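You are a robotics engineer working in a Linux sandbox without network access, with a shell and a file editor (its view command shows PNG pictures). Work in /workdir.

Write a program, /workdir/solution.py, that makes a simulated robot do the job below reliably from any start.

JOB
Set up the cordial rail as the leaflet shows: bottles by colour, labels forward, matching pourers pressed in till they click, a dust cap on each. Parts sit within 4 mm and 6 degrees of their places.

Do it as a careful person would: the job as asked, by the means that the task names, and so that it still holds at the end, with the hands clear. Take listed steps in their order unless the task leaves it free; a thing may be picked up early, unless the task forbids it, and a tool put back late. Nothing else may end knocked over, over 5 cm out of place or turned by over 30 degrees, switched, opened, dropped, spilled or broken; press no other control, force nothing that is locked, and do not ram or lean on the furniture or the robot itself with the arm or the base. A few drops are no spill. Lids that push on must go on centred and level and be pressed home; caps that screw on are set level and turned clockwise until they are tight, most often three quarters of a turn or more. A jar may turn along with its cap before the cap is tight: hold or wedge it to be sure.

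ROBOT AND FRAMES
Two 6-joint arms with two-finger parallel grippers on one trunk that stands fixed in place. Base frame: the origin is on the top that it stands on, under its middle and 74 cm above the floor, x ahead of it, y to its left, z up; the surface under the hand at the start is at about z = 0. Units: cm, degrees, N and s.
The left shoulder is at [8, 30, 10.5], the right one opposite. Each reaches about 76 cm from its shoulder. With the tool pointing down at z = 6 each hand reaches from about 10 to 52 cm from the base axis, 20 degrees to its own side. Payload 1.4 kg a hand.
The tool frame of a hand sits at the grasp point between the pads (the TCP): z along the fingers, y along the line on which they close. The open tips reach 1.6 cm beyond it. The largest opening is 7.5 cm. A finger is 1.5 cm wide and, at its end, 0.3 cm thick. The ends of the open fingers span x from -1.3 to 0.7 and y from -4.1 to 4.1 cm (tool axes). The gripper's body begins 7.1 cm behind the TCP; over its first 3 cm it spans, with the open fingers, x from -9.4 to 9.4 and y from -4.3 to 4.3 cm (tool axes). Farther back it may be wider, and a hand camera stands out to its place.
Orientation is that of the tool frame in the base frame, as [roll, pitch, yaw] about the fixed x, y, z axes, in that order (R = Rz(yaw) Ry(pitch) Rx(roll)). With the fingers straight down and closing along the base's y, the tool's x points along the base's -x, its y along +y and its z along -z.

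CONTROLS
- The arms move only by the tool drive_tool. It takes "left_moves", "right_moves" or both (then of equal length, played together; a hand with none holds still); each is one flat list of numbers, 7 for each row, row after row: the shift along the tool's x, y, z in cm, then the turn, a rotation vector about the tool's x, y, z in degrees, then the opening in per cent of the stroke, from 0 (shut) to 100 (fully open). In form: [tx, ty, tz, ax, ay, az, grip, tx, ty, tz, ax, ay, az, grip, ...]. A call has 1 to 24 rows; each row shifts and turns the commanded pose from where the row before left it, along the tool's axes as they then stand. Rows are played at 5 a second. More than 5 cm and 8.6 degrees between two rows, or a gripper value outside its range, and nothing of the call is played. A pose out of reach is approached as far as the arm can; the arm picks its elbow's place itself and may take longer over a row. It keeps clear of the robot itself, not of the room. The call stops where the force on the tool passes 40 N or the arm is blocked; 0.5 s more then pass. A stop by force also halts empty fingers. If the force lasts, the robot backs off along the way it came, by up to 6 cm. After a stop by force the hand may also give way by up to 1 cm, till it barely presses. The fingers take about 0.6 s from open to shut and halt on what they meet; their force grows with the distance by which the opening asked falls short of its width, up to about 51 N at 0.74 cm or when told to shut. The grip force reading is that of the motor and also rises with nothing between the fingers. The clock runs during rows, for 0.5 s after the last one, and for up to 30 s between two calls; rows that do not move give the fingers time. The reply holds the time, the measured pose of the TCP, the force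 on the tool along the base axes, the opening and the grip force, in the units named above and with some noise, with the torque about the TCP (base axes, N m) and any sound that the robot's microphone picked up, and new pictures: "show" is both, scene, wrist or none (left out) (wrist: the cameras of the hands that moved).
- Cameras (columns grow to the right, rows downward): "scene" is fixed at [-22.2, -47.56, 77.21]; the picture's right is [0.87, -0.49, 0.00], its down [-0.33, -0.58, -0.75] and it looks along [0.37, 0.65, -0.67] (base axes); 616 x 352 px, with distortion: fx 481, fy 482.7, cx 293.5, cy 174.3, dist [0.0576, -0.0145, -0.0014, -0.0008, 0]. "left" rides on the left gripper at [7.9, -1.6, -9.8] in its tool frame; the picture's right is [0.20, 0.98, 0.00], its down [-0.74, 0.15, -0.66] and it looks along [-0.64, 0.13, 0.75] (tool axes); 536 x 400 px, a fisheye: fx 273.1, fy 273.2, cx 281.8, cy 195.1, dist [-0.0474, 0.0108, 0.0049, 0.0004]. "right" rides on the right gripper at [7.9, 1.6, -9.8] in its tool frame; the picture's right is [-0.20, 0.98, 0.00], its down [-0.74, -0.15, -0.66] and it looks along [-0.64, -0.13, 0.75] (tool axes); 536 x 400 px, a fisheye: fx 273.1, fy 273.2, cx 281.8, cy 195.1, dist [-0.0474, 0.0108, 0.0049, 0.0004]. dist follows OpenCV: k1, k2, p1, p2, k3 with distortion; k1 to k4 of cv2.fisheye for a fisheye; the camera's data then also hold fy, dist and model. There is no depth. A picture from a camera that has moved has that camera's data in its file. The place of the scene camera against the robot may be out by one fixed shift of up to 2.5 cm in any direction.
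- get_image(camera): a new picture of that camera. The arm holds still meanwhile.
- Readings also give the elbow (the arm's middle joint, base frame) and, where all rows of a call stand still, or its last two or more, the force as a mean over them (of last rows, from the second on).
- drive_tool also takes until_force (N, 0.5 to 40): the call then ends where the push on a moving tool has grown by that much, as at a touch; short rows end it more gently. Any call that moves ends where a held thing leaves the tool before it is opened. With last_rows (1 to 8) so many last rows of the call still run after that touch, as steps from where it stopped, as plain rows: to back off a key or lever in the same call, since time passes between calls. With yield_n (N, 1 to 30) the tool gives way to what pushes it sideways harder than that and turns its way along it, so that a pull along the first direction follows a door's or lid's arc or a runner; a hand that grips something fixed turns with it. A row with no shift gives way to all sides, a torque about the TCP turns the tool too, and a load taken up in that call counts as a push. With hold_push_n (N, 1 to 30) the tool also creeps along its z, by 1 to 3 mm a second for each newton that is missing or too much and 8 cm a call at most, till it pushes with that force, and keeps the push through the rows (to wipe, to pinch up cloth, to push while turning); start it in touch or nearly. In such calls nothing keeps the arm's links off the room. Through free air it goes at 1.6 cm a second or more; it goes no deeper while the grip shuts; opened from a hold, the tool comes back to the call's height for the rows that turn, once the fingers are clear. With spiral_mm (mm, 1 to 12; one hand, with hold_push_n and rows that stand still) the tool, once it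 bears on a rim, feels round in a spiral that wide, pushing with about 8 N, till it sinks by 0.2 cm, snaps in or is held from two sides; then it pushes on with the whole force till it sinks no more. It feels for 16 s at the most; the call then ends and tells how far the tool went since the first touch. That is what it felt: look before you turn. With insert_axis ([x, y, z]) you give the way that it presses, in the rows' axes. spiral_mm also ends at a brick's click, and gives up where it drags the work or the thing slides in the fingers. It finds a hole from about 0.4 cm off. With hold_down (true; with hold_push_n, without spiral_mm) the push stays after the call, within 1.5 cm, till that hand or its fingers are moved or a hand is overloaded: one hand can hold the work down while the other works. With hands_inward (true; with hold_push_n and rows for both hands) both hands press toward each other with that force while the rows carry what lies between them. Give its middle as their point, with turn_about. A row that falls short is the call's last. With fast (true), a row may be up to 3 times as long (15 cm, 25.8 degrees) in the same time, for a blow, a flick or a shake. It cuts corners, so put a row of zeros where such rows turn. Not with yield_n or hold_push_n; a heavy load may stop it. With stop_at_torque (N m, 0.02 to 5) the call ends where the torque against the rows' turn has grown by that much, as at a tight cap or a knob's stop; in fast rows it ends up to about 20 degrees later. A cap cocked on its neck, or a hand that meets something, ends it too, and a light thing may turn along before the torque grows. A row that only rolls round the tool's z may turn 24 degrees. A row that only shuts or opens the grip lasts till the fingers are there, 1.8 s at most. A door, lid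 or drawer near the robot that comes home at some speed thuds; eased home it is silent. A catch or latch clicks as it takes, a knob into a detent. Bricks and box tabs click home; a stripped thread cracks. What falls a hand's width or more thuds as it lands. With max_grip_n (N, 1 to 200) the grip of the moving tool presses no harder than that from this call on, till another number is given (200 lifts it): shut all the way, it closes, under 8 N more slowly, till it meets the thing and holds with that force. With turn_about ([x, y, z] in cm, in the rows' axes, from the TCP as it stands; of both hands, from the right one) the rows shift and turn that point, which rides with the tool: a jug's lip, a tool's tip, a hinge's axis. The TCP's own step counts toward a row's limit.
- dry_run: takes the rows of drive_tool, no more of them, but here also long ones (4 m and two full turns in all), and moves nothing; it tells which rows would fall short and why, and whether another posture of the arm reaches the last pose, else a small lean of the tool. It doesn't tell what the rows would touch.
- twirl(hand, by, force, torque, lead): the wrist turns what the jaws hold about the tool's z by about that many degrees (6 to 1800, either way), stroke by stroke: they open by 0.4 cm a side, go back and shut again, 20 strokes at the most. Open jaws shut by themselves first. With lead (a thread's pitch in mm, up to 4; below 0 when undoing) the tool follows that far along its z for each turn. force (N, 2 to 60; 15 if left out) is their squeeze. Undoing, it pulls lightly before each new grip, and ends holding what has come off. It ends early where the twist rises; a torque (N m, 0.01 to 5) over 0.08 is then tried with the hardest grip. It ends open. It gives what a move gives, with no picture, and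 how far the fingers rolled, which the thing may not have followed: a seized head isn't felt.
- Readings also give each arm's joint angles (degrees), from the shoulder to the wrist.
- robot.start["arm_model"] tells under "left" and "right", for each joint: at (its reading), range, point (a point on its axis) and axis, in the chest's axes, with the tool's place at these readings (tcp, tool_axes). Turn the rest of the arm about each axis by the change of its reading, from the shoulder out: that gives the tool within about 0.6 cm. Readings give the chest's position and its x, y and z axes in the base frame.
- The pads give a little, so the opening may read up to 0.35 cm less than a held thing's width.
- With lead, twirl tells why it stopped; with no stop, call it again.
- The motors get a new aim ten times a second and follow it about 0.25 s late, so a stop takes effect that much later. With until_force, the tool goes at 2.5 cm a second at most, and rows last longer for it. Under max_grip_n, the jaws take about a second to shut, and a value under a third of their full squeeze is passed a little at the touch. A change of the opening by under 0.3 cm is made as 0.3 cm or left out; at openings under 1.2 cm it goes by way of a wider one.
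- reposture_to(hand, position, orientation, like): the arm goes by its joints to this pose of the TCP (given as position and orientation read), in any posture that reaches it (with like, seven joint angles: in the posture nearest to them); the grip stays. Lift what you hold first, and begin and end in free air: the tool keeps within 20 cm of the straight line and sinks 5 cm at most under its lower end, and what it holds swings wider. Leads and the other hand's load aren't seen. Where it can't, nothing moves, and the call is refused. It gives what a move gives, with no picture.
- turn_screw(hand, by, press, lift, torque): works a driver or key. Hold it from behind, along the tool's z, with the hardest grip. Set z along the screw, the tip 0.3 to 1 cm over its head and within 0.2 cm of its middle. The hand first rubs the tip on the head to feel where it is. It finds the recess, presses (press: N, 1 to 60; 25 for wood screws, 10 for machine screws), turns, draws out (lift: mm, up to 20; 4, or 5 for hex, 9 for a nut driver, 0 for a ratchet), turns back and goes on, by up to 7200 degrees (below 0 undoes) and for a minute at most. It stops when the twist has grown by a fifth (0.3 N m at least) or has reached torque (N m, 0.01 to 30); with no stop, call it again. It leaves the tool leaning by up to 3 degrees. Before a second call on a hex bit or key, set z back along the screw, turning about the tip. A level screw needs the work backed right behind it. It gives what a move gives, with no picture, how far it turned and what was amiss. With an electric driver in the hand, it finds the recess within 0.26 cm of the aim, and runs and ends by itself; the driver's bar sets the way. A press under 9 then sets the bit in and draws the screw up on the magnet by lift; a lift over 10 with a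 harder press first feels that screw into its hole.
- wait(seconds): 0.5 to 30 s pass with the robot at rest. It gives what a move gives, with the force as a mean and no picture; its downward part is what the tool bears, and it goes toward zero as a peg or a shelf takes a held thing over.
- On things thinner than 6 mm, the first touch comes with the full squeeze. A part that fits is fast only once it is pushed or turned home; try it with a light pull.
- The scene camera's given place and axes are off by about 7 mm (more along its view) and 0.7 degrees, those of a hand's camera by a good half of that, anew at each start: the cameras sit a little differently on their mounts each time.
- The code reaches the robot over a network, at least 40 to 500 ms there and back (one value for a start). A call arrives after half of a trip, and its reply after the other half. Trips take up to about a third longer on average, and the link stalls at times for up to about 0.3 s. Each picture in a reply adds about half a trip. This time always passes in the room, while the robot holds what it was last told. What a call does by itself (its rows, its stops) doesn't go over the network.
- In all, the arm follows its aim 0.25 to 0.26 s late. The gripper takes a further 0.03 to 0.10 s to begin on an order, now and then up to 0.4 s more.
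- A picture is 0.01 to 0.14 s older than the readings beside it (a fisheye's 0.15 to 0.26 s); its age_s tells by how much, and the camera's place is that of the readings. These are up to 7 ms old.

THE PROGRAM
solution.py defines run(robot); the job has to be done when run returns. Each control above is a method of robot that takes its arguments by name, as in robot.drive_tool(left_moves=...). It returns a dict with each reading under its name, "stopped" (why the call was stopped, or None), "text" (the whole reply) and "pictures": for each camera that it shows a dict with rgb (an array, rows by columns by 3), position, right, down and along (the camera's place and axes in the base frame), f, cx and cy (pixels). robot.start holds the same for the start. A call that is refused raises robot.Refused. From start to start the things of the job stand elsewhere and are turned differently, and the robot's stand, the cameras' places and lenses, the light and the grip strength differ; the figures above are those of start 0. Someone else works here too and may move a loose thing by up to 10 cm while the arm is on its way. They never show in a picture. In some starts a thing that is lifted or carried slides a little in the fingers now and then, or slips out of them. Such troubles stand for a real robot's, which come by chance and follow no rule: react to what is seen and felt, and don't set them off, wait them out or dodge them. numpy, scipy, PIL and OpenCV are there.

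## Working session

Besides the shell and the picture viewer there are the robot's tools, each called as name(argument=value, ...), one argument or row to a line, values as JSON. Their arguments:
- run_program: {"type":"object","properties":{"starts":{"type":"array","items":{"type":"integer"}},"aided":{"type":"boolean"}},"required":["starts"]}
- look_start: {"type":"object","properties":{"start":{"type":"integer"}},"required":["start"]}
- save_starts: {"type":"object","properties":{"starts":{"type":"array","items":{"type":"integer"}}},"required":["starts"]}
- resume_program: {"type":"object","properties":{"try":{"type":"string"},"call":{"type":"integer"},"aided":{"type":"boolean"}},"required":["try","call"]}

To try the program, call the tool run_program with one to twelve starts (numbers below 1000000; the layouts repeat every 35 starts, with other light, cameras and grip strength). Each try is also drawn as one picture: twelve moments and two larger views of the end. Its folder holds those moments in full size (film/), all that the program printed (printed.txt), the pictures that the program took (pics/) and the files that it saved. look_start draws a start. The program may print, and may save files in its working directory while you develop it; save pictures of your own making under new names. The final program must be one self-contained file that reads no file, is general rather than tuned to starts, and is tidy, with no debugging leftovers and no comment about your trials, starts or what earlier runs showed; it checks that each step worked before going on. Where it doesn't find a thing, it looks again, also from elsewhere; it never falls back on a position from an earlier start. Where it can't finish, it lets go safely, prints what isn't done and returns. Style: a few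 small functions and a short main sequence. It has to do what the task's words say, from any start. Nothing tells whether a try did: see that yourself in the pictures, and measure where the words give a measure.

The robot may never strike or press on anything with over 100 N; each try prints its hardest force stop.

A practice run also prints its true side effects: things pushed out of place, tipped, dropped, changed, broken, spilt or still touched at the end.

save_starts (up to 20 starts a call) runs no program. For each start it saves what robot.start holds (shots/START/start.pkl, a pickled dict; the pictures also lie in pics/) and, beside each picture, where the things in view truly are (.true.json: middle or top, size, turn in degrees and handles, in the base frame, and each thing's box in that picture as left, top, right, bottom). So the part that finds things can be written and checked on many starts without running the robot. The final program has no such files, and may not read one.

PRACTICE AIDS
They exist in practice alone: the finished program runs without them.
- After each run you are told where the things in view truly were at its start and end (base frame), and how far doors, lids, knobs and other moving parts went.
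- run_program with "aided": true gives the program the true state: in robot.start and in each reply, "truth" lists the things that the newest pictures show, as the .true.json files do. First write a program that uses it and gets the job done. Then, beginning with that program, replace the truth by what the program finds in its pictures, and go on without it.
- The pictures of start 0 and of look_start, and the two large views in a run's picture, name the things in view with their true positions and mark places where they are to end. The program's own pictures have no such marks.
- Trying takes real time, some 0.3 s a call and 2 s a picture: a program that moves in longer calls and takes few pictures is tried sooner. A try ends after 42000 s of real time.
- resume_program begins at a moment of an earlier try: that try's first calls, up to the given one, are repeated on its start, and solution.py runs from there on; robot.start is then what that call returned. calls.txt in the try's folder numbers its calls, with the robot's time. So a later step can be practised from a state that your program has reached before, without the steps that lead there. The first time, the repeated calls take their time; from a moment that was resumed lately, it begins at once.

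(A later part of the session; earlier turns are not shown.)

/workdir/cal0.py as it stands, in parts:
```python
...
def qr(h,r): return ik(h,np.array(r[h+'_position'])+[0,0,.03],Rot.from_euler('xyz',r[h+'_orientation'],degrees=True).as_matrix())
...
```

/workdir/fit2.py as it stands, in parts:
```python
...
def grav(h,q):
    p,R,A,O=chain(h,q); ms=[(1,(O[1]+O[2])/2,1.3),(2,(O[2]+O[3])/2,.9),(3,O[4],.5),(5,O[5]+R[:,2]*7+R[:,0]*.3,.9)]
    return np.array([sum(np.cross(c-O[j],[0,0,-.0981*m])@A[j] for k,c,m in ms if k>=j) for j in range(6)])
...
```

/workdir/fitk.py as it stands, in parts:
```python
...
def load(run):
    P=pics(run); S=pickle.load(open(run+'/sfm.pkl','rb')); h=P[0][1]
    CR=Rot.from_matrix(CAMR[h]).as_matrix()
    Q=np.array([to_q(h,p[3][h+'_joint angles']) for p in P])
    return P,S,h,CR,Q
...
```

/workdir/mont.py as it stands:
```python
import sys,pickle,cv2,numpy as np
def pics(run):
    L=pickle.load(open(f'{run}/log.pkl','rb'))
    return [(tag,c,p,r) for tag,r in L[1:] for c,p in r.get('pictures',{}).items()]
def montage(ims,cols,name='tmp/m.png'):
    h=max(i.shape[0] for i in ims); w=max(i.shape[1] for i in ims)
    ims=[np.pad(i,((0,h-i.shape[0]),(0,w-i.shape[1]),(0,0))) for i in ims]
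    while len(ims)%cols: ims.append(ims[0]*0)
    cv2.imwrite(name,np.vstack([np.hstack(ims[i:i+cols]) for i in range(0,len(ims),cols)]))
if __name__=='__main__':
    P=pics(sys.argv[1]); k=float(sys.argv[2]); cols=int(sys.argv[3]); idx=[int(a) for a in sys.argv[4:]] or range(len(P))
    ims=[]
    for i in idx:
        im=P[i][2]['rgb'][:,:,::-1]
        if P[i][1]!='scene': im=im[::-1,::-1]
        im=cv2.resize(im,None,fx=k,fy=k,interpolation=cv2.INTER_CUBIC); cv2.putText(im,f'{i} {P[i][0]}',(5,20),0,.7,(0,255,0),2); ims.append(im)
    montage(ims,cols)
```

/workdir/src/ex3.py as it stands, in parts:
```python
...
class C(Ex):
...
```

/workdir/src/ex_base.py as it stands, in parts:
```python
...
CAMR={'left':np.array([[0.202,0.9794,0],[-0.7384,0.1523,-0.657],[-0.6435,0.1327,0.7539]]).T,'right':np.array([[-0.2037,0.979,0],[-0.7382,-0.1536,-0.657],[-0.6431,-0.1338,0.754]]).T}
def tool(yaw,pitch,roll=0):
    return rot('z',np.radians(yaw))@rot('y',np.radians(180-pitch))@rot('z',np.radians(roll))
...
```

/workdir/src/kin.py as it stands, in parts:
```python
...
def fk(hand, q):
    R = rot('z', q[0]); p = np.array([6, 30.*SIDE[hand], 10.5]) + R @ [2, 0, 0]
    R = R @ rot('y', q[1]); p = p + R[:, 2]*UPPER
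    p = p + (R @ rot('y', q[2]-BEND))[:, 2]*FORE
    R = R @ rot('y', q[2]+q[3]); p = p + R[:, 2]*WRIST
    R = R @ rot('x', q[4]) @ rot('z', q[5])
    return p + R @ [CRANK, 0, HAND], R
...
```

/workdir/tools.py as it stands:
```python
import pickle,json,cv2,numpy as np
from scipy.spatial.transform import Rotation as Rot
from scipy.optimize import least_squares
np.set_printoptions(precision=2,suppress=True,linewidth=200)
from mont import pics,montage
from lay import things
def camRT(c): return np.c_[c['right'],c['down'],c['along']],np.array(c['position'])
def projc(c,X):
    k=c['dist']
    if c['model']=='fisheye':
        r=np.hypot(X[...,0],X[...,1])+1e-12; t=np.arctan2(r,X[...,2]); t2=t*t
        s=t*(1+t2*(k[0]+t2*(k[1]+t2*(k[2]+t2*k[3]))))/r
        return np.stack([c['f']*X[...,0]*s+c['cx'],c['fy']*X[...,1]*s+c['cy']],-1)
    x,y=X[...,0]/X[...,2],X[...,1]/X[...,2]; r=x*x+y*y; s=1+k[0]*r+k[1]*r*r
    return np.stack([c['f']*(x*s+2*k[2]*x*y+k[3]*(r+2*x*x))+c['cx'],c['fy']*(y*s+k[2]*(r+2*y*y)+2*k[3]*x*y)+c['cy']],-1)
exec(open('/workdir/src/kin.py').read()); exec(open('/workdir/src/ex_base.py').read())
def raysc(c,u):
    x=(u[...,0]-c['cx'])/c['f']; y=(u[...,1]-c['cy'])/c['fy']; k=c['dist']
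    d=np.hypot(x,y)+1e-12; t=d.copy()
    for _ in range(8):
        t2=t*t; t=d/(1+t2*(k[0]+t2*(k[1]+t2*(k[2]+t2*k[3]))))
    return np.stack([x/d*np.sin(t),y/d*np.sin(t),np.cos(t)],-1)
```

View /workdir/tmp/lay.png

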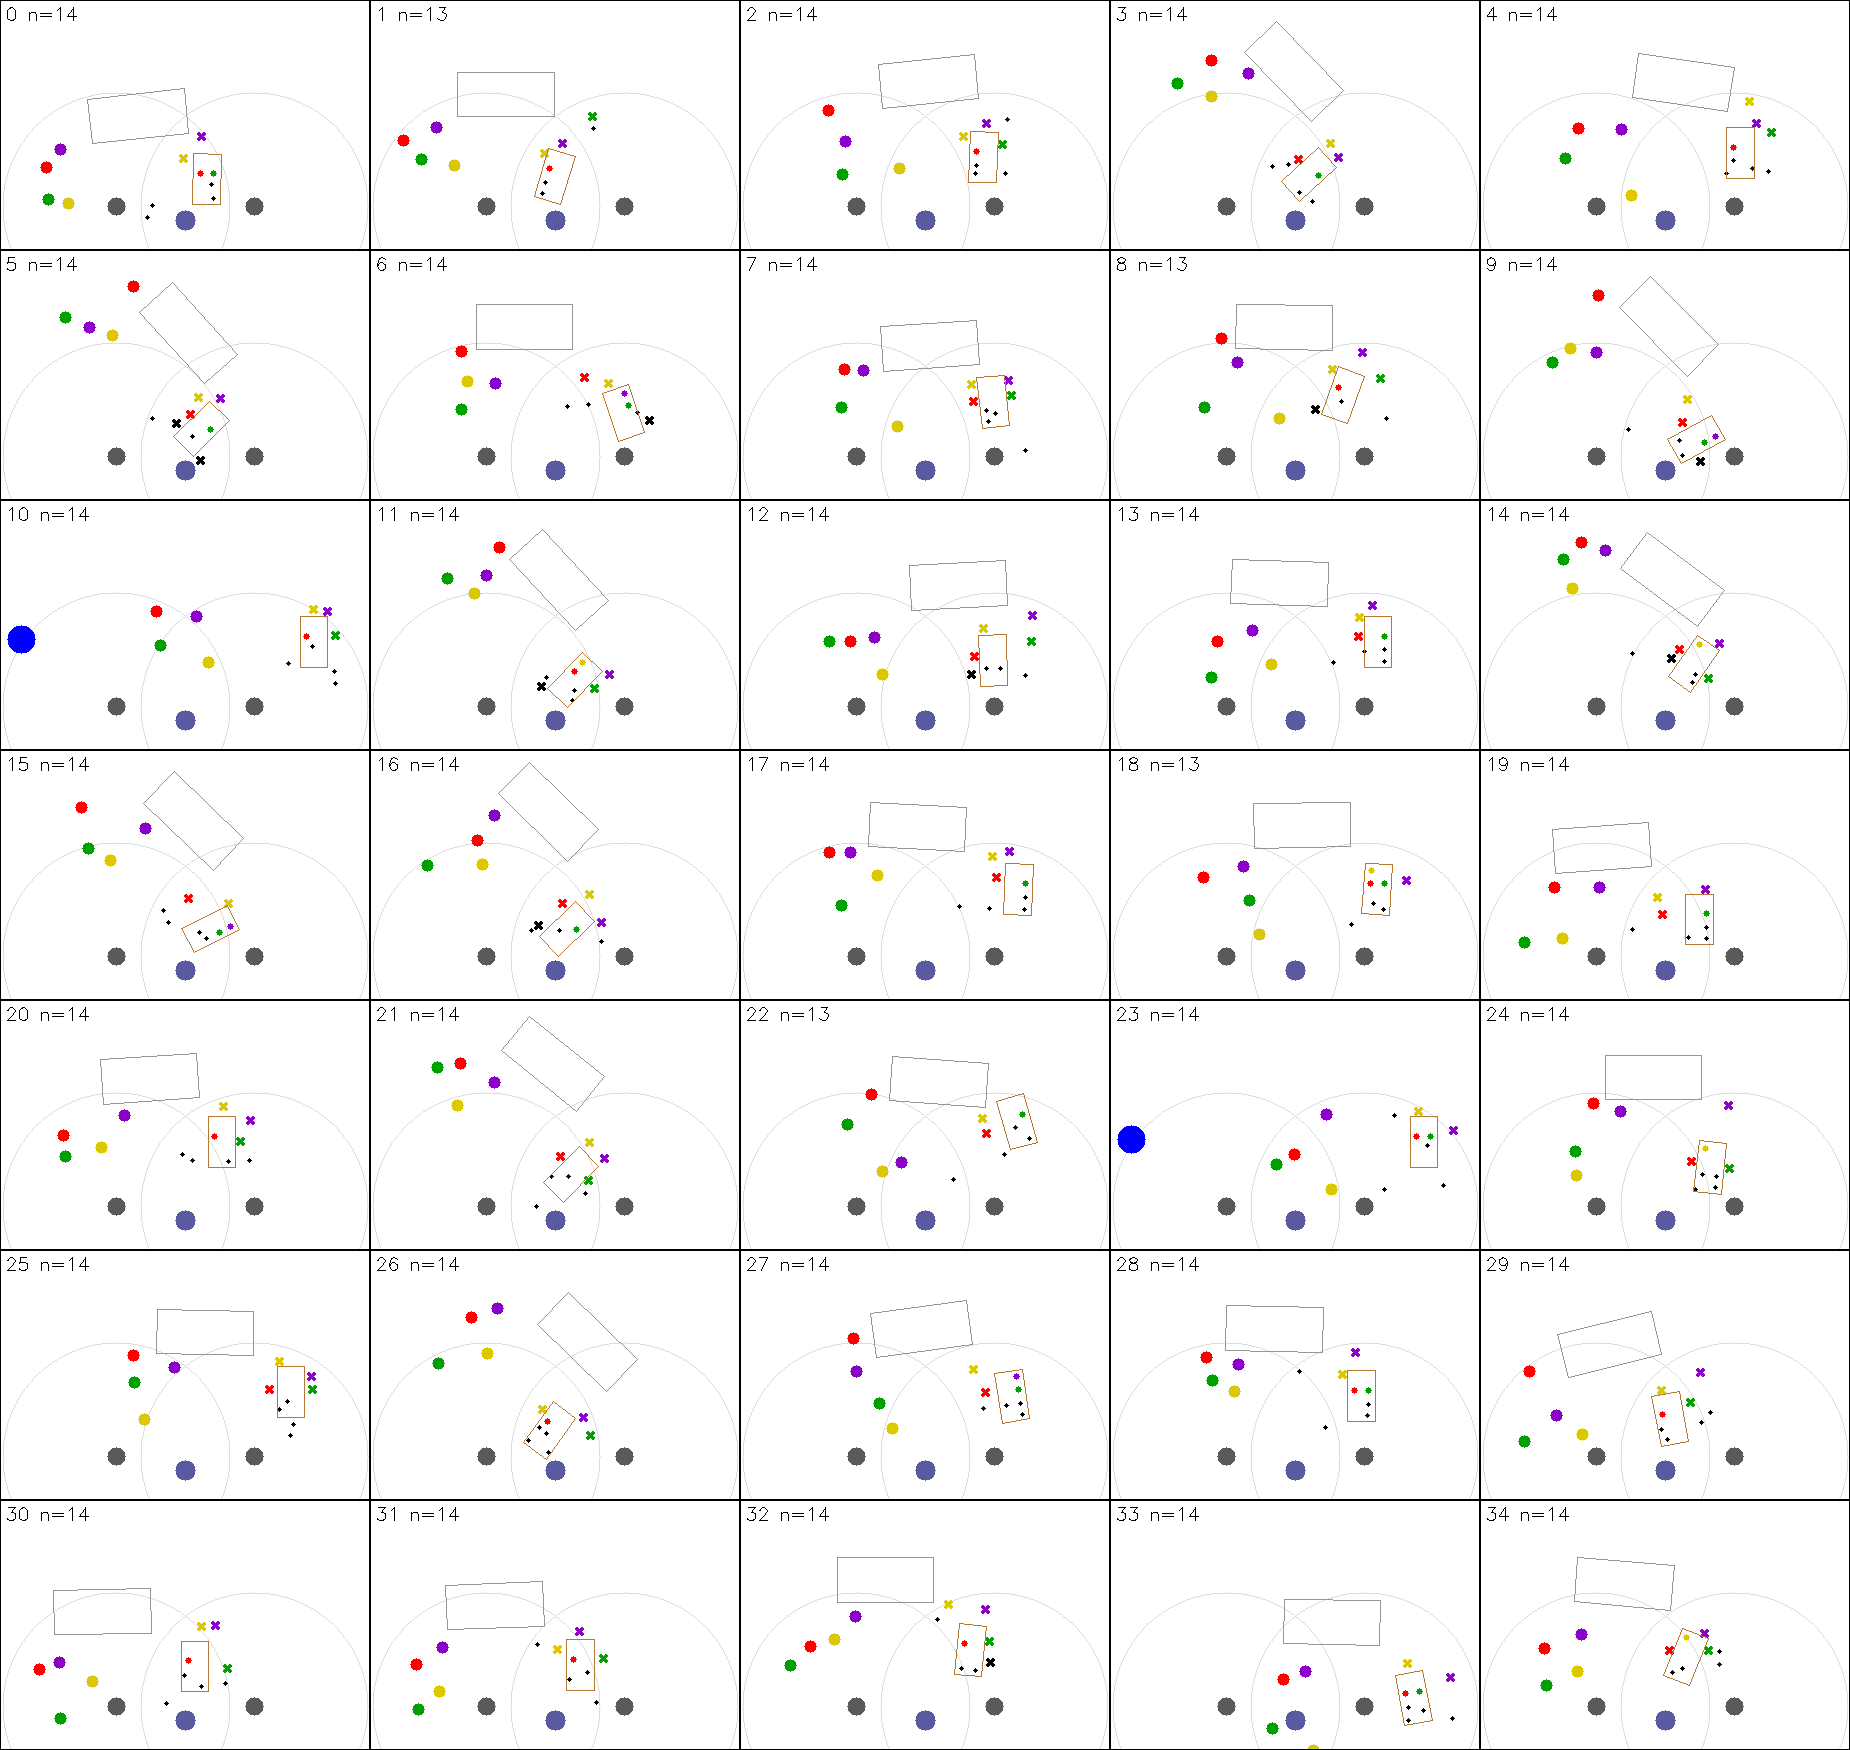

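View /workdir/tmp/m.png

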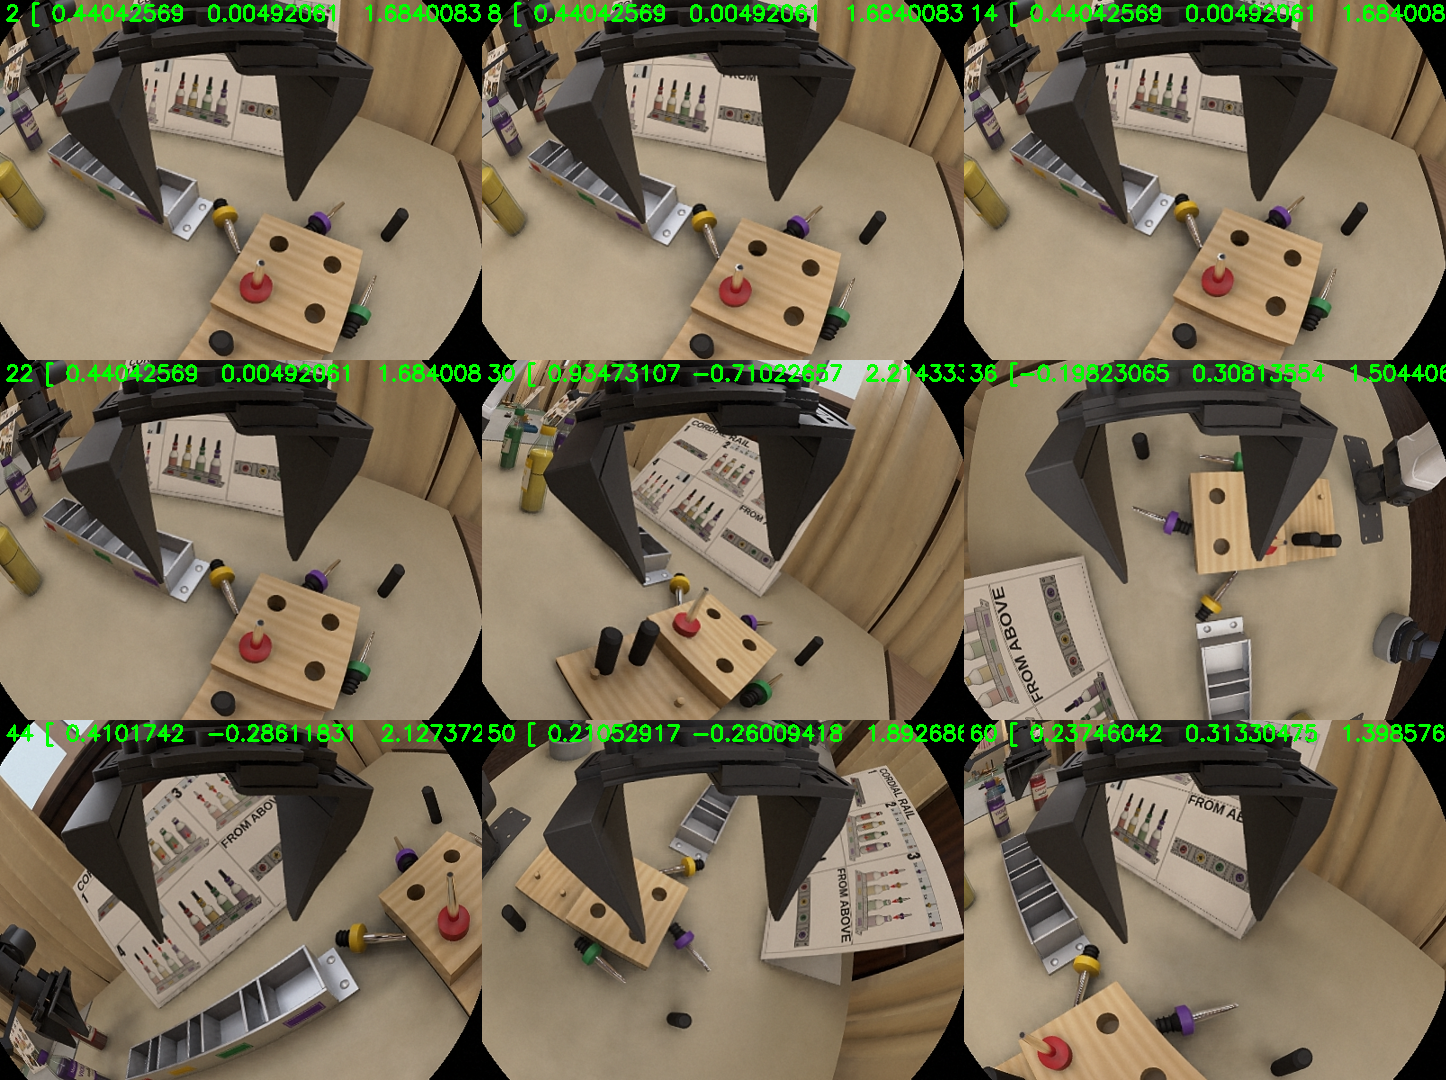

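```bash
cd /workdir && df -h . | tail -1 && du -sh runs/* && ls runs/007_start2 runs/007_start2/pics | head -30 && head -5 runs/007_start2/calls.txt | cut -c1-200 && cat > tmp/a.py <<'E'
import sys; sys.path.insert(0,'/workdir')
from cal0 import *
import glob
P=pics('runs/007_start2'); fs=sorted(glob.glob('runs/007_start2/pics/*.png'))
print(len(P),len(fs), abs(cv2.imread(fs[3])[:,:,::-1].astype(int)-P[0][2]['rgb']).max())
print({k:v for k,v in P[0][2].items() if k!='rgb'})
L=pickle.load(open('runs/007_start2/log.pkl','rb'))
for j in range(6):
    S=[(t[2],qr('right',r)) for t,r in L if isinstance(t,tuple) and t[0]==f'j{j}']
    print(j,'cmd',np.degrees([a[j]-S[1][0][j] for a,b in S])); print('  q  ',np.degrees([b[j]-S[1][0][j] for a,b in S]))
print({k:v for k,v in L[5][1].items() if k not in('truth','pictures')})
for t,r in L:
    if isinstance(t,tuple) and t[0].startswith('press10'): print(fk('right',t[2])[0],r['right_position'],r['right_force'],r['right_orientation'])
E
OMP_NUM_THREADS=1 python3 tmp/a.py
```

```text
/dev/vda        252G  1.9G   80G   3% /
944K	runs/003_start33
7.8M	runs/004_start2
22M	runs/005_start2
68M	runs/006_start2
70M	runs/006_start37
67M	runs/006_start72
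21M	runs/007_start2
runs/007_start2:
calls.txt
film
film.png
log.pkl
pics
printed.txt
solution.py

runs/007_start2/pics:
000_left.json
000_left.png
000_right.json
000_right.png
000_scene.json
000_scene.png
201_right.json
201_right.png
204_right.json
204_right.png
206_right.json
206_right.png
208_right.json
208_right.png
210_right.json
210_right.png
215_left.json
215_left.png
217_left.json
217_left.png
1 0.1 s dry_run
2 0.3 s dry_run
3 1.3 s reposture_to
4 3.3 s drive_tool
5 4.4 s drive_tool
14 17 0
{'position': array([30.65, -7.02, 32.8 ]), 'right': array([-0.97,  0.23, -0.12]), 'down': array([-0.17, -0.2 ,  0.97]), 'along': array([0.19, 0.95, 0.23]), 'f': 273.1, 'cx': 281.8, 'cy': 195.1, 'fy': 273.2, 'dist': array([-0.05,  0.01,  0.  ,  0.  ]), 'model': 'fisheye', 'age_s': 0.155}
0 cmd [ 5.   0.  -5.   0.   0.3  0.6  0.9  1.2  0.9  0.6  0.3  0.  -0.3 -0.6 -0.9 -1.2]
  q   [ 4.66  0.16 -4.69 -0.63 -0.11  0.29  0.66  0.69  0.6   0.43  0.45  0.3   0.04 -0.32 -0.34 -0.76]
1 cmd [ 5.   0.  -5.   0.   0.3  0.6  0.9  1.2  0.9  0.6  0.3  0.  -0.3 -0.6 -0.9 -1.2]
  q   [ 4.25  1.07 -4.59 -0.34 -0.34 -0.05 -0.05  0.29  0.32  0.31  0.31  0.34  0.34  0.35  0.34 -0.23]
2 cmd [ 5.   0.  -5.   0.   0.3  0.6  0.9  1.2  0.9  0.6  0.3  0.  -0.3 -0.6 -0.9 -1.2]
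  q   [ 3.74  0.87 -4.23 -1.07 -0.56 -0.11 -0.08  0.24  0.24  0.17  0.18  0.13  0.11  0.1   0.04 -0.34]
3 cmd [ 5.   0.  -5.   0.   0.3  0.6  0.9  1.2  0.9  0.6  0.3  0.  -0.3 -0.6 -0.9 -1.2]
  q   [ 4.01  1.38 -3.78 -0.96 -0.35 -0.11 -0.08  0.04  0.4   0.37  0.39  0.28  0.26  0.19  0.16 -0.11]
4 cmd [ 5.   0.  -5.   0.   0.3  0.6  0.9  1.2  0.9  0.6  0.3  0.  -0.3 -0.6 -0.9 -1.2]
  q   [ 4.25  0.88 -4.   -0.57 -0.42 -0.22 -0.02  0.64  0.58  0.59  0.49  0.4   0.29 -0.22 -0.2  -0.68]
5 cmd [ 5.   0.  -5.   0.   0.3  0.6  0.9  1.2  0.9  0.6  0.3  0.  -0.3 -0.6 -0.9 -1.2]
  q   [ 4.12  0.9  -4.17 -0.8  -0.58  0.07  0.24  0.31  0.4   0.4   0.35  0.25  0.24 -0.16 -0.18 -0.63]
{'stopped': None, 'text': "time: 6.6\nleft_position: [39.61, 29.33, 11.0]\nleft_orientation: [-179.2, 0.0, -179.8]\nleft_force: [-0.2, 0.6, 0.6]\nleft_ft_torque: [0.01, 0.01, -0.02]\nleft_finger_gap: 7.49\nleft_grasp_force: 0.1\nleft_joint angles: [0.6, 24.1, 0.0, 78.7, 77.2, 89.2, 0.8]\nleft_elbow: [18.8, 29.91, 34.58]\nright_position: [32.15, -54.24, 15.8]\nright_orientation: [-179.8, 34.2, 138.0]\nright_force: [1.1, -1.3, 1.1]\nright_ft_torque: [-0.06, 0.02, 0.03]\nright_finger_gap: 7.49\nright_grasp_force: 0.0\nright_joint angles: [-42.9, -3.1, 0.0, 103.9, 44.9, 89.6, -0.8]\nright_elbow: [6.38, -30.4, 36.89]\nright joints allow a turn about the tool's z of: [120.0, -120.0]\nchest position: [0.0, 0.01, 10.51]\nchest axes: [[1.0, 0.0, 0.0], [0.0, 1.0, 0.0], [0.0, 0.0, 1.0]]", 'time': 6.6, 'left_position': [39.61, 29.33, 11.0], 'left_orientation': [-179.2, 0.0, -179.8], 'left_force': [-0.2, 0.6, 0.6], 'left_ft_torque': [0.01, 0.01, -0.02], 'left_finger_gap': 7.49, 'left_grasp_force': 0.1, 'left_joint angles': [0.6, 24.1, 0.0, 78.7, 77.2, 89.2, 0.8], 'left_elbow': [18.8, 29.91, 34.58], 'right_position':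 [32.15, -54.24, 15.8], 'right_orientation': [-179.8, 34.2, 138.0], 'right_force': [1.1, -1.3, 1.1], 'right_ft_torque': [-0.06, 0.02, 0.03], 'right_finger_gap': 7.49, 'right_grasp_force': 0.0, 'right_joint angles': [-42.9, -3.1, 0.0, 103.9, 44.9, 89.6, -0.8], 'right_elbow': [6.38, -30.4, 36.89], "right joints allow a turn about the tool's z of": [120.0, -120.0], 'chest position': [0.0, 0.01, 10.51], 'chest axes': [[1.0, 0.0, 0.0], [0.0, 1.0, 0.0], [0.0, 0.0, 1.0]]}
[ 32. -54.   4.] [32.27, -54.08, 4.69] [0.3, -0.9, 0.6] [-179.6, 10.9, 141.7]
[ 32. -54.   3.] [32.35, -54.18, 3.98] [-0.1, -0.3, 0.5] [-179.6, 11.4, 141.8]
[ 32. -54.   2.] [32.33, -54.16, 2.89] [1.2, 0.8, 1.7] [-179.6, 11.3, 141.8]
[ 32.  -54.    1.5] [32.4, -54.24, 2.46] [0.3, -0.8, 0.0] [-179.6, 11.5, 141.8]
[ 32. -54.   1.] [32.29, -54.15, 1.94] [0.3, 1.0, 3.0] [-179.6, 11.3, 141.8]
[ 32.  -54.    0.5] [32.29, -54.15, 1.89] [0.6, 0.0, 5.4] [-179.6, 11.3, 141.8]
[ 32. -54.   0.] [32.31, -54.18, 1.87] [0.2, 0.3, 8.3] [-179.6, 11.3, 141.8]
[ 32.  -54.   -0.5] [32.31, -54.19, 1.83] [-0.1, -0.6, 12.8] [-179.6, 11.3, 141.8]
[ 32. -54.  -1.] [32.3, -54.18, 1.78] [-1.2, -1.5, 16.0] [-179.6, 11.3, 141.8]
[ 32. -54.  -2.] [32.3, -54.18, 1.72] [-0.9, 0.1, 20.9] [-179.6, 11.6, 141.8]
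[ 32. -54.  -3.] [32.27, -54.21, 1.65] [-1.1, 1.1, 25.7] [-179.6, 11.9, 141.8]
[ 32. -54.  -4.] [32.17, -54.07, 1.41] [-2.3, 1.4, 28.9] [-179.6, 11.7, 141.8]
[ 32. -54.  -3.] [32.27, -54.17, 1.64] [-2.4, 2.7, 26.0] [-179.6, 12.1, 141.8]
[ 32. -54.  -2.] [32.25, -54.19, 1.7] [-1.1, -0.2, 21.3] [-179.6, 12.1, 141.7]
[ 32. -54.  -1.] [32.27, -54.16, 1.8] [-2.7, 1.9, 15.8] [-179.6, 12.1, 141.7]
[ 32. -54.   0.] [32.27, -54.16, 1.88] [-2.3, 2.6, 9.5] [-179.6, 12.1, 141.7]
[ 32. -54.   1.] [32.27, -54.14, 1.95] [-1.2, 3.1, 2.4] [-179.6, 11.6, 141.8]
[ 32. -54.   2.] [31.97, -53.84, 2.05] [-2.8, 2.1, -0.7] [-179.7, 10.4, 141.8]
[ 32. -54.   4.] [31.9, -53.74, 3.38] [-0.5, 1.9, -0.6] [-179.8, 9.2, 141.9]
[ 32. -54.  10.] [32.15, -53.89, 9.03] [-0.1, 0.6, -1.7] [-179.8, 8.7, 141.9]
```

```bash
mkdir -p /workdir/p && cd /workdir && cat > p/a_geom.py <<'E'
"""Sets up the cordial rail: bottles by colour, labels forward, pourers pressed in, a dust cap on each.

Units are cm, degrees and N. Poses are 4 x 4 matrices; most functions also take stacks of them.
"""
from dataclasses import dataclass, field, replace
from itertools import combinations, product

import cv2
import numpy as np
from numpy.linalg import inv, norm
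from scipy.optimize import least_squares
from scipy.sparse.csgraph import dijkstra
from scipy.spatial.distance import cdist
from scipy.spatial.transform import Rotation

X, Y, Z = 0, 1, 2
UP = np.array([0.0, 0.0, 1.0])


class Setback(Exception):
    """A step did not work out; it may be tried again."""


# ---------------------------------------------------------------- geometry

def shift(x=0.0, y=0.0, z=0.0):
    offset = np.stack(np.broadcast_arrays(x, y, z), -1)
    pose = np.tile(np.eye(4), offset.shape[:-1] + (1, 1))
    pose[..., :3, 3] = offset
    return pose


def turn(axis, angle):
    pose = np.tile(np.eye(4), np.shape(angle) + (1, 1))
    j, k = (axis + 1) % 3, (axis + 2) % 3
    pose[..., j, j] = pose[..., k, k] = np.cos(np.radians(angle))
    pose[..., k, j] = np.sin(np.radians(angle))
    pose[..., j, k] = -pose[..., k, j]
    return pose


def nudge(offset, rotation):
    pose = shift(*offset)
    pose[:3, :3] = Rotation.from_rotvec(rotation, degrees=True).as_matrix()
    return pose


def twist(pose):
    """Shift and rotation vector of a pose: the inverse of nudge."""
    return np.concatenate([pose[..., :3, 3], Rotation.from_matrix(pose[..., :3, :3]).as_rotvec(degrees=True)], -1)


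def apply(pose, points):
    return np.atleast_2d(points) @ np.swapaxes(pose[..., :3, :3], -1, -2) + pose[..., None, :3, 3]


def unit(vectors):
    return vectors / (norm(vectors, axis=-1, keepdims=True) + 1e-12)


def angle_of(y, x):
    return np.degrees(np.arctan2(y, x))


def wrap(angle):
    return (angle + 180) % 360 - 180


def grid(*axes):
    """All combinations of the given values, one flat array for each axis."""
    return [values.ravel() for values in np.meshgrid(*axes, indexing="ij")]


@dataclass
class Solid:
    """A box about its pose whose sides are grown by a radius: with no width and depth, a cylinder."""
    pose: np.ndarray
    half: tuple
    radius: float = 0.0

    def distance(self, points):
        out = np.abs((points - self.pose[:3, 3]) @ self.pose[:3, :3]) - self.half
        side = np.hypot(np.maximum(out[..., 0], 0), np.maximum(out[..., 1], 0)) - self.radius
        return np.where((side > 0) & (out[..., 2] > 0), np.hypot(side, out[..., 2]), np.maximum(side, out[..., 2]))


def pointing(origin, direction):
    x, y, z = np.moveaxis(direction, -1, 0)
    return shift(*np.moveaxis(origin, -1, 0)) @ turn(Z, angle_of(y, x)) @ turn(Y, angle_of(np.hypot(x, y), z))


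def rod(start, end, radius):
    span = np.subtract(end, start)
    return Solid(pointing(start + span / 2, span), (0, 0, norm(span) / 2), radius)


# ---------------------------------------------------------------- kinematics

BASES = {"left": np.array([6.0, 30.0, 10.5]), "right": np.array([6.0, -30.0, 10.5])}
SHOULDER, UPPER, FORE, WRIST, HAND, CRANK, BEND = 2.0, 26.4, 25.22, 7.4, 16.6, 4.4, 13.76
LOWEST = np.array([-146.0, -86.0, 22.0, -88.0, -80.0, -117.0])
HIGHEST = np.array([170.0, 116.0, 172.0, 88.0, 80.0, 117.0])
JOINT_AXES = (Z, Y, Y, Y, X, Z)
LINK_WEIGHTS = ((1, (0, 0, UPPER / 2), 12.8), (2, (0, 0, FORE / 2), 8.8), (3, (0, 0, WRIST), 4.9), (5, (0.3, 0, 7), 8.8))


def links(base, joints):
    """The frames of the six joints and, last, that of the tool."""
    q = np.moveaxis(joints, -1, 0)
    steps = (shift(*base), shift(SHOULDER), shift(z=UPPER), shift(z=FORE), shift(z=WRIST), np.eye(4))
    frames = [np.eye(4)]
    for step, axis, angle in zip(steps, JOINT_AXES, (q[0], q[1], q[2] - BEND, q[3] + BEND, q[4], q[5])):
        frames.append(frames[-1] @ step @ turn(axis, angle))
    return frames[1:] + [frames[-1] @ shift(CRANK, 0, HAND)]


def joints_for(base, tool):
    """Joint angles that put the tool at a pose; NaN where it is too far."""
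    x, y, z = np.moveaxis(apply(tool, (-CRANK, 0, -HAND))[..., 0, :] - base, -1, 0)
    swing = (angle_of(y, x) + 168) % 360 - 168
    hand = turn(Z, -swing) @ tool
    dip = (np.arctan2(hand[..., 0, 2], hand[..., 2, 2]) + 1) % (2 * np.pi) - 1
    out, up = np.hypot(x, y) - SHOULDER - WRIST * np.sin(dip), z - WRIST * np.cos(dip)
    cosine = (out ** 2 + up ** 2 - UPPER ** 2 - FORE ** 2) / (2 * UPPER * FORE)
    elbow = np.arccos(np.where(np.abs(cosine) < 1, cosine, np.nan))
    lean = np.arctan2(out, up) - np.arctan2(FORE * np.sin(elbow), UPPER + FORE * cosine)
    return np.stack([swing, np.degrees(lean), np.degrees(elbow) + BEND, np.degrees(dip - lean - elbow) - BEND,
                     -np.degrees(np.arcsin(np.clip(hand[..., 1, 2], -1, 1))),
                     angle_of(hand[..., 1, 0], hand[..., 1, 1])], -1)


def torques(frames, point, force):
    """Joint torques (N m) from a force at a point."""
    return np.stack([(np.cross(point - frame[..., :3, 3], force) * frame[..., :3, axis]).sum(-1)
                     for frame, axis in zip(frames, JOINT_AXES)], -1) / 100


def sag(joints, load=0.0):
    """How far the links hang beyond their motors, through play and flex, with a weight in the hand."""
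    frames = links(np.zeros(3), joints)
    torque = sum(torques(frames, apply(frames[link], middle)[..., 0, :], -weight * UP) * (np.arange(6) <= link)
                 for link, middle, weight in LINK_WEIGHTS + ((6, (0, 0, 0), load),))
    play = np.tanh(torque / (1, 0.5, 0.5, 0.1, 0.1, 0.1)) * (0, 0.21, 0.2, 0.27, 0.19, 0.19)
    return play + torque * (0, 0.04, 0.04, 0.17, 0.17, 0.17)


def body_balls(name, gap):
    """Balls (x, y, z, radius) that fill the upper arm, the forearm and the hand, by their frame's index."""
    fingers = [(x, side * (gap / 2 + radius), z, radius) for side in (-1, 1)
               for z, back, front, radius, count in ((1.45, -0.7, 0.45, 0.15, 2), (0.7, -1.25, 0.55, 0.2, 3),
                                                     (-0.2, -1.9, 0.6, 0.28, 3), (-1.4, -2.9, 0.7, 0.45, 3),
                                                     (-2.8, -4.1, 0.75, 0.8, 3), (-4.5, -5.9, 0.8, 1.25, 3),
                                                     (-6.3, -8.7, 0.9, 1.4, 4))
               for x in np.linspace(back + radius, front - radius, count)]
    plate = [(x, y, -8.7, 1.9) for x in (-7.9, -4.2, -0.5) for y in (-2.9, 0, 2.9)]
    side = np.sign(MOUNTS[name][Y, 3])
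    camera = [(8.7, 1.75 * side, -10.7, 2.1), (5, side, -11.2, 1.7), (1.5, 0, -11.2, 1.8)]
    return {1: np.array([(0, 0, z, 4.2) for z in np.linspace(8, UPPER, 5)]),
            2: np.array([(-5 * (1 - z / FORE), 0, z, 4.0) for z in np.linspace(2, FORE, 6)]),
            6: np.array(fingers + plate + camera + [(-CRANK, 0, z, 3.6) for z in (-12, -15.5, -19)])}


# ---------------------------------------------------------------- cameras

MOUNTS = {"left": shift(7.87, -1.45, -9.75) @ turn(Z, 78.35) @ turn(X, -41.07),
          "right": shift(7.99, 1.62, -9.74) @ turn(Z, 101.75) @ turn(X, -41.07)}


def project(lens, points):
    """Pixels of points that are given in the frame of a hand's fisheye camera."""
    off_axis = np.hypot(points[..., 0], points[..., 1]) + 1e-9
    angle = np.arctan2(off_axis, points[..., 2])
    scale = angle * np.polyval([*lens["dist"][::-1], 1], angle ** 2) / off_axis
    return points[..., :2] * scale[..., None] * (lens["f"], lens["fy"]) + (lens["cx"], lens["cy"])


def sight_lines(lens, pixels):
    """Unit vectors through pixels, in the camera's frame."""
    flat = (np.asarray(pixels, float) - (lens["cx"], lens["cy"])) / (lens["f"], lens["fy"])
    bent = angle = norm(flat, axis=-1, keepdims=True) + 1e-9
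    for _ in range(6):
        angle = bent / np.polyval([*lens["dist"][::-1], 1], angle ** 2)
    return np.concatenate([flat / bent * np.sin(angle), np.cos(angle)], -1)
E
cat > tmp/a.py <<'E'
import sys,pickle; sys.path.insert(0,'/workdir')
exec(open('p/a_geom.py').read())
import tools,fit2
np.set_printoptions(precision=2,suppress=True,linewidth=200)
for h in BASES: print(abs(MOUNTS[h][:3,:3]-tools.CAMR[h]).max())
q=np.array([20,10,80,50,20,-30.]); T=links(BASES['left'],q)[-1]; print(T,tools.fk('left',np.radians(q)),joints_for(BASES['left'],T),sag(q),fit2.grav('left',np.radians(q)))
lens=pickle.load(open('shots/0/start.pkl','rb'))['pictures']['left']
rng=np.random.default_rng(0)
for h in BASES:
    m=np.ones((400,536),np.uint8); poly=np.array([[205,160],[105,315],[150,400],[440,400],[478,260],[352,130],[335,150],[365,315],[235,300],[220,170]])
    if h=='left': poly=np.array([[200,140],[80,250],[120,400],[400,400],[445,320],[350,165],[330,180],[320,310],[190,315],[215,160]])
    cv2.fillPoly(m,[poly],0); yy,xx=np.mgrid[:400,:536]; m[np.hypot(xx-281.8,yy-195.1)>275]=0; m[:8]=m[-8:]=0; m[:,:8]=m[:,-8:]=0
    Q=np.stack(grid([0],[-45,-35,-25],np.arange(60,130,10),[50,60,70,80],np.arange(-60,61,20),np.arange(-110,111,22)),-1).astype(float)
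    F=links([0,0,10.5],Q); B=body_balls(h,7.5)[6]; P=apply(F[6],B[:,:3])
    ok=((P[...,2]-B[:,3]).min(1)>20.5)&((norm(P[...,:2],axis=-1)+B[:,3]).max(1)<30); Q=Q[ok]; C=F[6][ok]@MOUNTS[h]; print(len(Q))
    r,a=grid([12,18,25,35,45,55,65,75],np.arange(-180,180,10.)); G=np.c_[r*np.cos(np.radians(a)),r*np.sin(np.radians(a)),np.where(r>50,10,2)]
    L=apply(inv(C),G); u=project(lens,L); vis=m[np.clip(u[...,1],0,399).astype(int),np.clip(u[...,0],0,535).astype(int)].reshape(len(Q),8,-1).sum(2)*10
    for lo,hi in((-120,-60),(-30,30),(60,120)):
        k=np.where((Q[:,5]>lo)&(Q[:,5]<hi))[0]; k=k[np.argsort(-np.sqrt(vis[k]).sum(1))[:5]]
        for i in k: print(h,Q[i],vis[i],C[i,:3,3],C[i,:3,2])
E
OMP_NUM_THREADS=1 python3 tmp/a.py
```

```text
6.731485849936769e-05
0.00011387296334108843
[[-0.57 -0.46  0.68 48.55]
 [-0.71  0.7  -0.11 37.24]
 [-0.43 -0.55 -0.72 23.01]
 [ 0.    0.    0.    1.  ]] (array([48.55, 37.24, 23.01]), array([[-0.57, -0.46,  0.68],
       [-0.71,  0.7 , -0.11],
       [-0.43, -0.55, -0.72]])) [ 20.  10.  80.  50.  20. -30.] [ 0.    0.48  0.42  0.44 -0.21  0.03] [ 0.    6.78  5.45  1.01 -0.17  0.01]
4930
left [   0.  -35.  100.   80.   40. -110.] [120 180 200 140  90 130 100  80] [ 14.26 -12.86  46.55] [ 0.26 -0.06 -0.97]
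left [   0.  -25.   90.   80.   40. -110.] [160 160 190 140  90  90 110  90] [ 18.25 -12.86  48.85] [ 0.26 -0.06 -0.97]
left [   0.  -35.  110.   80.   20. -110.] [180 250 260 130  60  60  70  70] [ 18.26 -12.71  37.49] [ 0.07  0.27 -0.96]
left [   0.  -25.  100.   80.   20. -110.] [150 230 270 150  70  50  60  70] [ 22.24 -12.71  39.79] [ 0.07  0.27 -0.96]
left [  0. -25. 110.  80.  40. -88.] [200 230 190 100 100  70  80  50] [ 16.93 -13.84  38.23] [ 0.15  0.01 -0.99]
left [  0. -45. 110.  80.   0. -22.] [ 60  80 100 110 120  90  90  90] [ 2.3  -5.94 27.07] [ 0.88  0.36 -0.3 ]
left [  0. -45. 110.  80.  20. -22.] [ 80  90 100 100 100  90  80  90] [ 0.9  -7.93 29.07] [ 0.93  0.08 -0.37]
left [  0. -45. 110.  80.  40. -22.] [ 80  90 100 110  80  80  70  80] [-0.81 -8.95 31.51] [ 0.91 -0.21 -0.35]
left [  0. -35. 100.  80.  20. -22.] [ 60  70  80  90 100  90 100  80] [ 4.42 -7.93 32.03] [ 0.93  0.08 -0.37]
left [  0. -25. 100.  80.   0. -22.] [ 30  80  90 110 120  90  80  80] [ 9.16 -5.94 29.07] [ 0.81  0.36 -0.45]
left [  0. -45. 120.  80. -40. 110.] [180 220 160 100 100  80  80  80] [10.09 13.62 38.04] [ 0.33 -0.01 -0.94]
left [  0. -25. 110.  80. -40. 110.] [170 220 170 110 120  70  70  50] [18.73 13.62 38.52] [ 0.17 -0.01 -0.99]
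left [  0. -35. 110.  80. -40. 110.] [170 210 140 100  90  70  80  80] [13.61 13.62 41.  ] [ 0.33 -0.01 -0.94]
left [  0. -35. 100.  80.  20. 110.] [170 170 110  70  90 100 100  90] [19.14  8.96 34.84] [ 0.2  -0.87 -0.45]
left [  0. -25.  90.  80.  20. 110.] [150 150 140  70  80 100 100 100] [23.13  8.96 37.14] [ 0.2  -0.87 -0.45]
4930
right [   0.  -45.  120.   80.   40. -110.] [180 190 120  90 100  80  80  80] [  9.94 -13.75  38.09] [ 0.34  0.01 -0.94]
right [   0.  -25.  110.   80.   40. -110.] [170 220 130 100 110  70  70  60] [ 18.59 -13.75  38.59] [ 0.17  0.01 -0.99]
right [   0.  -35.  120.   80.   40. -110.] [160 210 140 100 110  70  70  50] [ 14.61 -13.75  36.29] [ 0.17  0.01 -0.99]
right [   0.  -35.  100.   80.  -20. -110.] [140 150 140  60  80  90 100  90] [19.08 -9.12 34.71] [ 0.2   0.87 -0.45]
right [   0.  -35.  120.   80.   60. -110.] [ 80  90 120 100 120 130 130  70] [ 13.43 -12.04  40.68] [ 0.15 -0.33 -0.93]
right [  0. -45. 110.  80.   0.  22.] [ 60  80 110 120 120 100 110 100] [ 2.26  6.14 27.03] [ 0.88 -0.36 -0.3 ]
right [  0. -45. 110.  80. -20.  22.] [ 90 100 110 110 100  80  80  90] [ 0.82  8.12 29.09] [ 0.93 -0.09 -0.37]
right [  0. -45. 110.  80. -40.  22.] [100 100 110 110  70  70  70  80] [-0.92  9.12 31.58] [ 0.91  0.2  -0.35]
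right [  0. -45. 110.  80. -20.   0.] [ 20  70  90 110 120 110 110 100] [ 0.47  3.87 26.96] [ 0.96  0.13 -0.25]
right [  0. -25. 100.  80. -20.  22.] [ 70  90 100 110  90  80  80  70] [ 8.05  8.12 31.32] [ 0.85 -0.09 -0.52]
right [  0. -25.  90.  80. -40. 110.] [100 140 180 160 110 100 120  90] [18.4  12.9  48.99] [ 0.25  0.06 -0.97]
right [  0. -25. 100.  80. -20. 110.] [130 230 260 150  80  50  60  70] [22.42 12.77 39.88] [ 0.07 -0.27 -0.96]
right [  0. -25. 100.  80.  20.  88.] [180 180 150 100 100  90  80  90] [21.68  9.34 30.66] [ 0.1  -0.87 -0.49]
right [  0. -25. 110.  80. -40.  88.] [170 240 230 110 100  70  80  30] [17.08 13.94 38.34] [ 0.15 -0.01 -0.99]
right [  0. -35. 110.  80. -20. 110.] [170 230 260 140  60  60  70  40] [18.44 12.77 37.58] [ 0.07 -0.27 -0.96]
```

```bash
cd /workdir && cat > p/b_arm.py <<'E'


# ---------------------------------------------------------------- moving an arm

FRICTION = np.array([0.35, 0.85, 1.0, 1.1, 0.8, 0.85])
STIFFNESS = np.radians([80, 80, 80, 10, 10, 10])
EFFORT = np.array([1, 1, 1, 0.6, 0.5, 0.3])
STROKE = 7.5
RANDOM = np.random.default_rng(0)


def between(start, end, step):
    """Joint angles from one posture to another, without the first, in steps of about the given size."""
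    return np.linspace(start, end, int(norm((end - start) * EFFORT) / step) + 2)[1:]


class Arm:
    """One arm. Its motors are what the robot reads; its joints are where the links really stand."""

    def __init__(self, robot, name, bench):
        self.robot, self.name, self.bench = robot, name, bench
        self.offsets, self.base, self.mount = np.zeros(6), BASES[name], MOUNTS[name]
        self.heading, self.trim = np.zeros(6), np.zeros(6)
        self.opening, self.held, self.load = STROKE, None, 0.0
        self.lens = robot.start["pictures"][name]
        self.read(robot.start)
        self.aim = self.first_motors = self.motors

    def read(self, reply):
        roll, pitch, yaw = reply[self.name + "_orientation"]
        tool = shift(*reply[self.name + "_position"]) @ turn(Z, yaw) @ turn(Y, pitch) @ turn(X, roll)
        self.motors = joints_for(BASES[self.name], tool)
        self.gap = reply[self.name + "_finger_gap"]
        self.force = np.array(reply.get(self.name + "_mean force", reply[self.name + "_force"]))
        self.reply = reply

    @property
    def bent(self):
        return self.motors + sag(self.motors, self.load) - self.heading * (0.16, 0, 0, 0, 0, 0)

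    @property
    def joints(self):
        return self.bent + self.offsets

    @property
    def tool(self):
        return links(self.base, self.joints)[-1]

    def solve(self, tools):
        """Joint angles for tool poses; NaN where they are out of reach."""
        joints = joints_for(self.base, tools)
        inside = (joints - self.offsets > LOWEST) & (joints - self.offsets < HIGHEST)
        return np.where(inside.all(-1, keepdims=True), joints, np.nan)

    def play(self, aims, **options):
        """Sends motor angles as rows of tool steps. Tells whether they were all played."""
        for first in range(0, len(aims), 24):
            chunk = np.vstack([self.aim, aims[first:first + 24]])
            tools = links(BASES[self.name], chunk)[-1]
            steps = twist(inv(tools[:-1]) @ tools[1:])
            rows = np.c_[steps, np.full(len(steps), 100 * self.opening / STROKE)]
            self.read(self.robot.drive_tool(**{self.name + "_moves": rows.ravel().tolist()}, **options))
            self.aim = chunk[-1]
            if self.reply["stopped"]:
                self.aim, self.trim = self.motors, np.zeros(6)
                return False
        return True

    def follow(self, path, **options):
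        """Moves through closely spaced joint angles, leading each motor by its friction."""
        goals = path - self.offsets - sag(path - self.offsets, self.load)
        goals[:, 0] += 0.16 * self.heading[0]
        reached, aims = self.motors, []
        for goal in goals:
            moving = np.abs(goal - reached) > 0.1
            self.heading = np.where(moving, np.sign(goal - reached), self.heading)
            reached = np.where(moving, goal, reached)
            aims.append(reached + self.heading * FRICTION + self.trim)
        return self.play(np.vstack([between(a, b, 2.6) for a, b in zip([self.aim] + aims, aims + aims[-1:])]), **options)

    def take_command(self):
        """Makes the commanded pose a known one, as rows only move it by steps."""
        tool = links(BASES[self.name], self.motors)[-1]
        angles = Rotation.from_matrix(tool[:3, :3]).as_euler("xyz", degrees=True)
        self.aim = self.motors
        self.read(self.robot.reposture_to(hand=self.name, position=tool[:3, 3].tolist(), orientation=angles.tolist()))

    def look(self):
        rgb = self.robot.get_image(camera=self.name)["pictures"][self.name]["rgb"]
        return rgb
E
cat > p/x_survey.py <<'E'

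import pickle
class Tap:
    def __init__(s,robot):
        s.r=robot; s.start=robot.start; s.Refused=robot.Refused; s.log=[('start',{},s.strip(robot.start))]; s.notes=[]
    def strip(s,r):
        return {k:({c:{a:b for a,b in p.items() if a!='rgb'} for c,p in v.items()} if k=='pictures' else v) for k,v in r.items()}
    def __getattr__(s,n):
        def f(**k):
            r=getattr(s.r,n)(**k); s.log.append((n,k,s.strip(r))); return r
        return f
    def note(s,*a): s.notes.append((len(s.log)-1,)+a)
def fine(path):
    out=[path[0]]
    for b in path[1:]:
        a=out[-1]; n=1
        while True:
            P=np.linspace(a,b,n+1); T=links(np.zeros(3),P)[-1]; s=twist(inv(T[:-1])@T[1:])
            if norm(s[:,:3],axis=1).max()<4.8 and norm(s[:,3:],axis=1).max()<8.4: break
            n+=1
        out+=list(P[1:])
    return np.array(out[1:])
def follow(self,path):
    goals = path - self.offsets - sag(path - self.offsets, self.load)
    reached, aims = self.motors, []
    for goal in goals:
        moving = np.abs(goal - reached) > 0.1
        self.heading = np.where(moving, np.sign(goal - reached), self.heading)
        reached = np.where(moving, goal, reached)
        aims.append(reached + self.heading * FRICTION + self.trim)
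    m=self.motors
    ok=self.play(fine([self.aim]+aims+aims[-1:]))
    self.robot.note('move',self.name,m,goals[-1],self.aim,self.motors,self.heading,len(path))
    if not ok: print('STOP',self.reply['stopped'])
Arm.follow=follow
def run(robot):
    robot=Tap(robot)
    try:
        arms=[Arm(robot,n,None) for n in BASES]
        def go(a,q): a.trim=np.zeros(6); a.follow(fine([a.joints,np.array(q,float)]))
        def snap(a): a.look(); robot.note('view',a.name,a.motors,a.heading,a.gap)
        for a in arms:
            x,y,_=a.tool[:3,3]; go(a,a.solve(shift(x,y,23)@turn(Y,155))); a.take_command()
            s=np.sign(a.base[1]); go(a,[60*s,-30,80,60,0,0])
        for a in arms:
            s=np.sign(a.base[1])
            for post,az in (((-40,103,80,0,-15),(95,60,25,-10,-45,-75)),((-27,100,78,25,-105),(-35,10,55,100,135)),((-22,92,70,-28,108),(75,30,-15,-60))):
                for z in az:
                    q=np.array([z,*post])*[s,1,1,1,s,s]; go(a,q); snap(a)
                    for k in range(2):
                        a.trim=a.aim-a.motors-a.heading*FRICTION; a.follow(q[None])
            go(a,[60*s,-30,80,60,0,0])
        robot.get_image(camera='scene')
    finally: pickle.dump((robot.log,robot.notes),open('log.pkl','wb'))
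E
cat p/a_geom.py p/b_arm.py p/x_survey.py > solution.py && cat > tmp/a.py <<'E'
exec(open('p/a_geom.py').read())
np.set_printoptions(precision=1,suppress=True,linewidth=200)
for q in ((60,-30,80,60,0,0),(-75,-40,103,80,0,-15),(95,-40,103,80,0,-15),(-35,-27,100,78,25,-105),(135,-27,100,78,25,-105),(-60,-22,92,70,-28,108)):
    F=links(BASES['left'],np.array(q,float)); B=body_balls('left',7.5); P=np.vstack([apply(F[k],b[:,:3]) for k,b in B.items()]); R=np.concatenate([b[:,3] for b in B.values()])
    print(q,F[6][:3,3],(P[:,2]-R)[5:].min(),(norm(P[:,:2]-[6,30],axis=1)+R).max(),(rod((.5,0,11),(-15.8,0,56),2.5).distance(P)-R).min(),(F[6]@MOUNTS['left'])[:3,2:].T.ravel())
E
python3 tmp/a.py
```

```text
(60, -30, 80, 60, 0, 0) [18.4 51.4 41.4] 33.697605897884785 26.745187060756805 13.220795282762754 [ 0.3  0.9  0.3 13.7 40.4 37.3]
(-75, -40, 103, 80, 0, -15) [ 8.8 15.  25.5] 23.374615458193247 20.46027196605798 12.960403030433104 [ 0.5 -0.8 -0.2  2.5 25.4 28.9]
(95, -40, 103, 80, 0, -15) [ 5.8 45.2 25.5] 23.374615458193247 20.46027196605798 13.290880994382395 [-0.4  0.9 -0.2 10.3 33.9 28.9]
(-35, -27, 100, 78, 25, -105) [18.4  8.1 29.4] 26.395650905213063 29.092316859514778 18.11791113891615 [ 0.3  0.1 -1.  14.7  7.7 41.5]
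(135, -27, 100, 78, 25, -105) [-2.4 53.7 29.4] 26.395650905213063 29.092316859514774 22.774296665248954 [-0.3 -0.  -1.   1.3 53.5 41.5]
(-60, -22, 92, 70, -28, 108) [29.5 12.3 34.5] 30.8134513210834 33.20904457971341 21.921253576333008 [ 0.1 -0.6 -0.8 28.  19.7 44.6]
```

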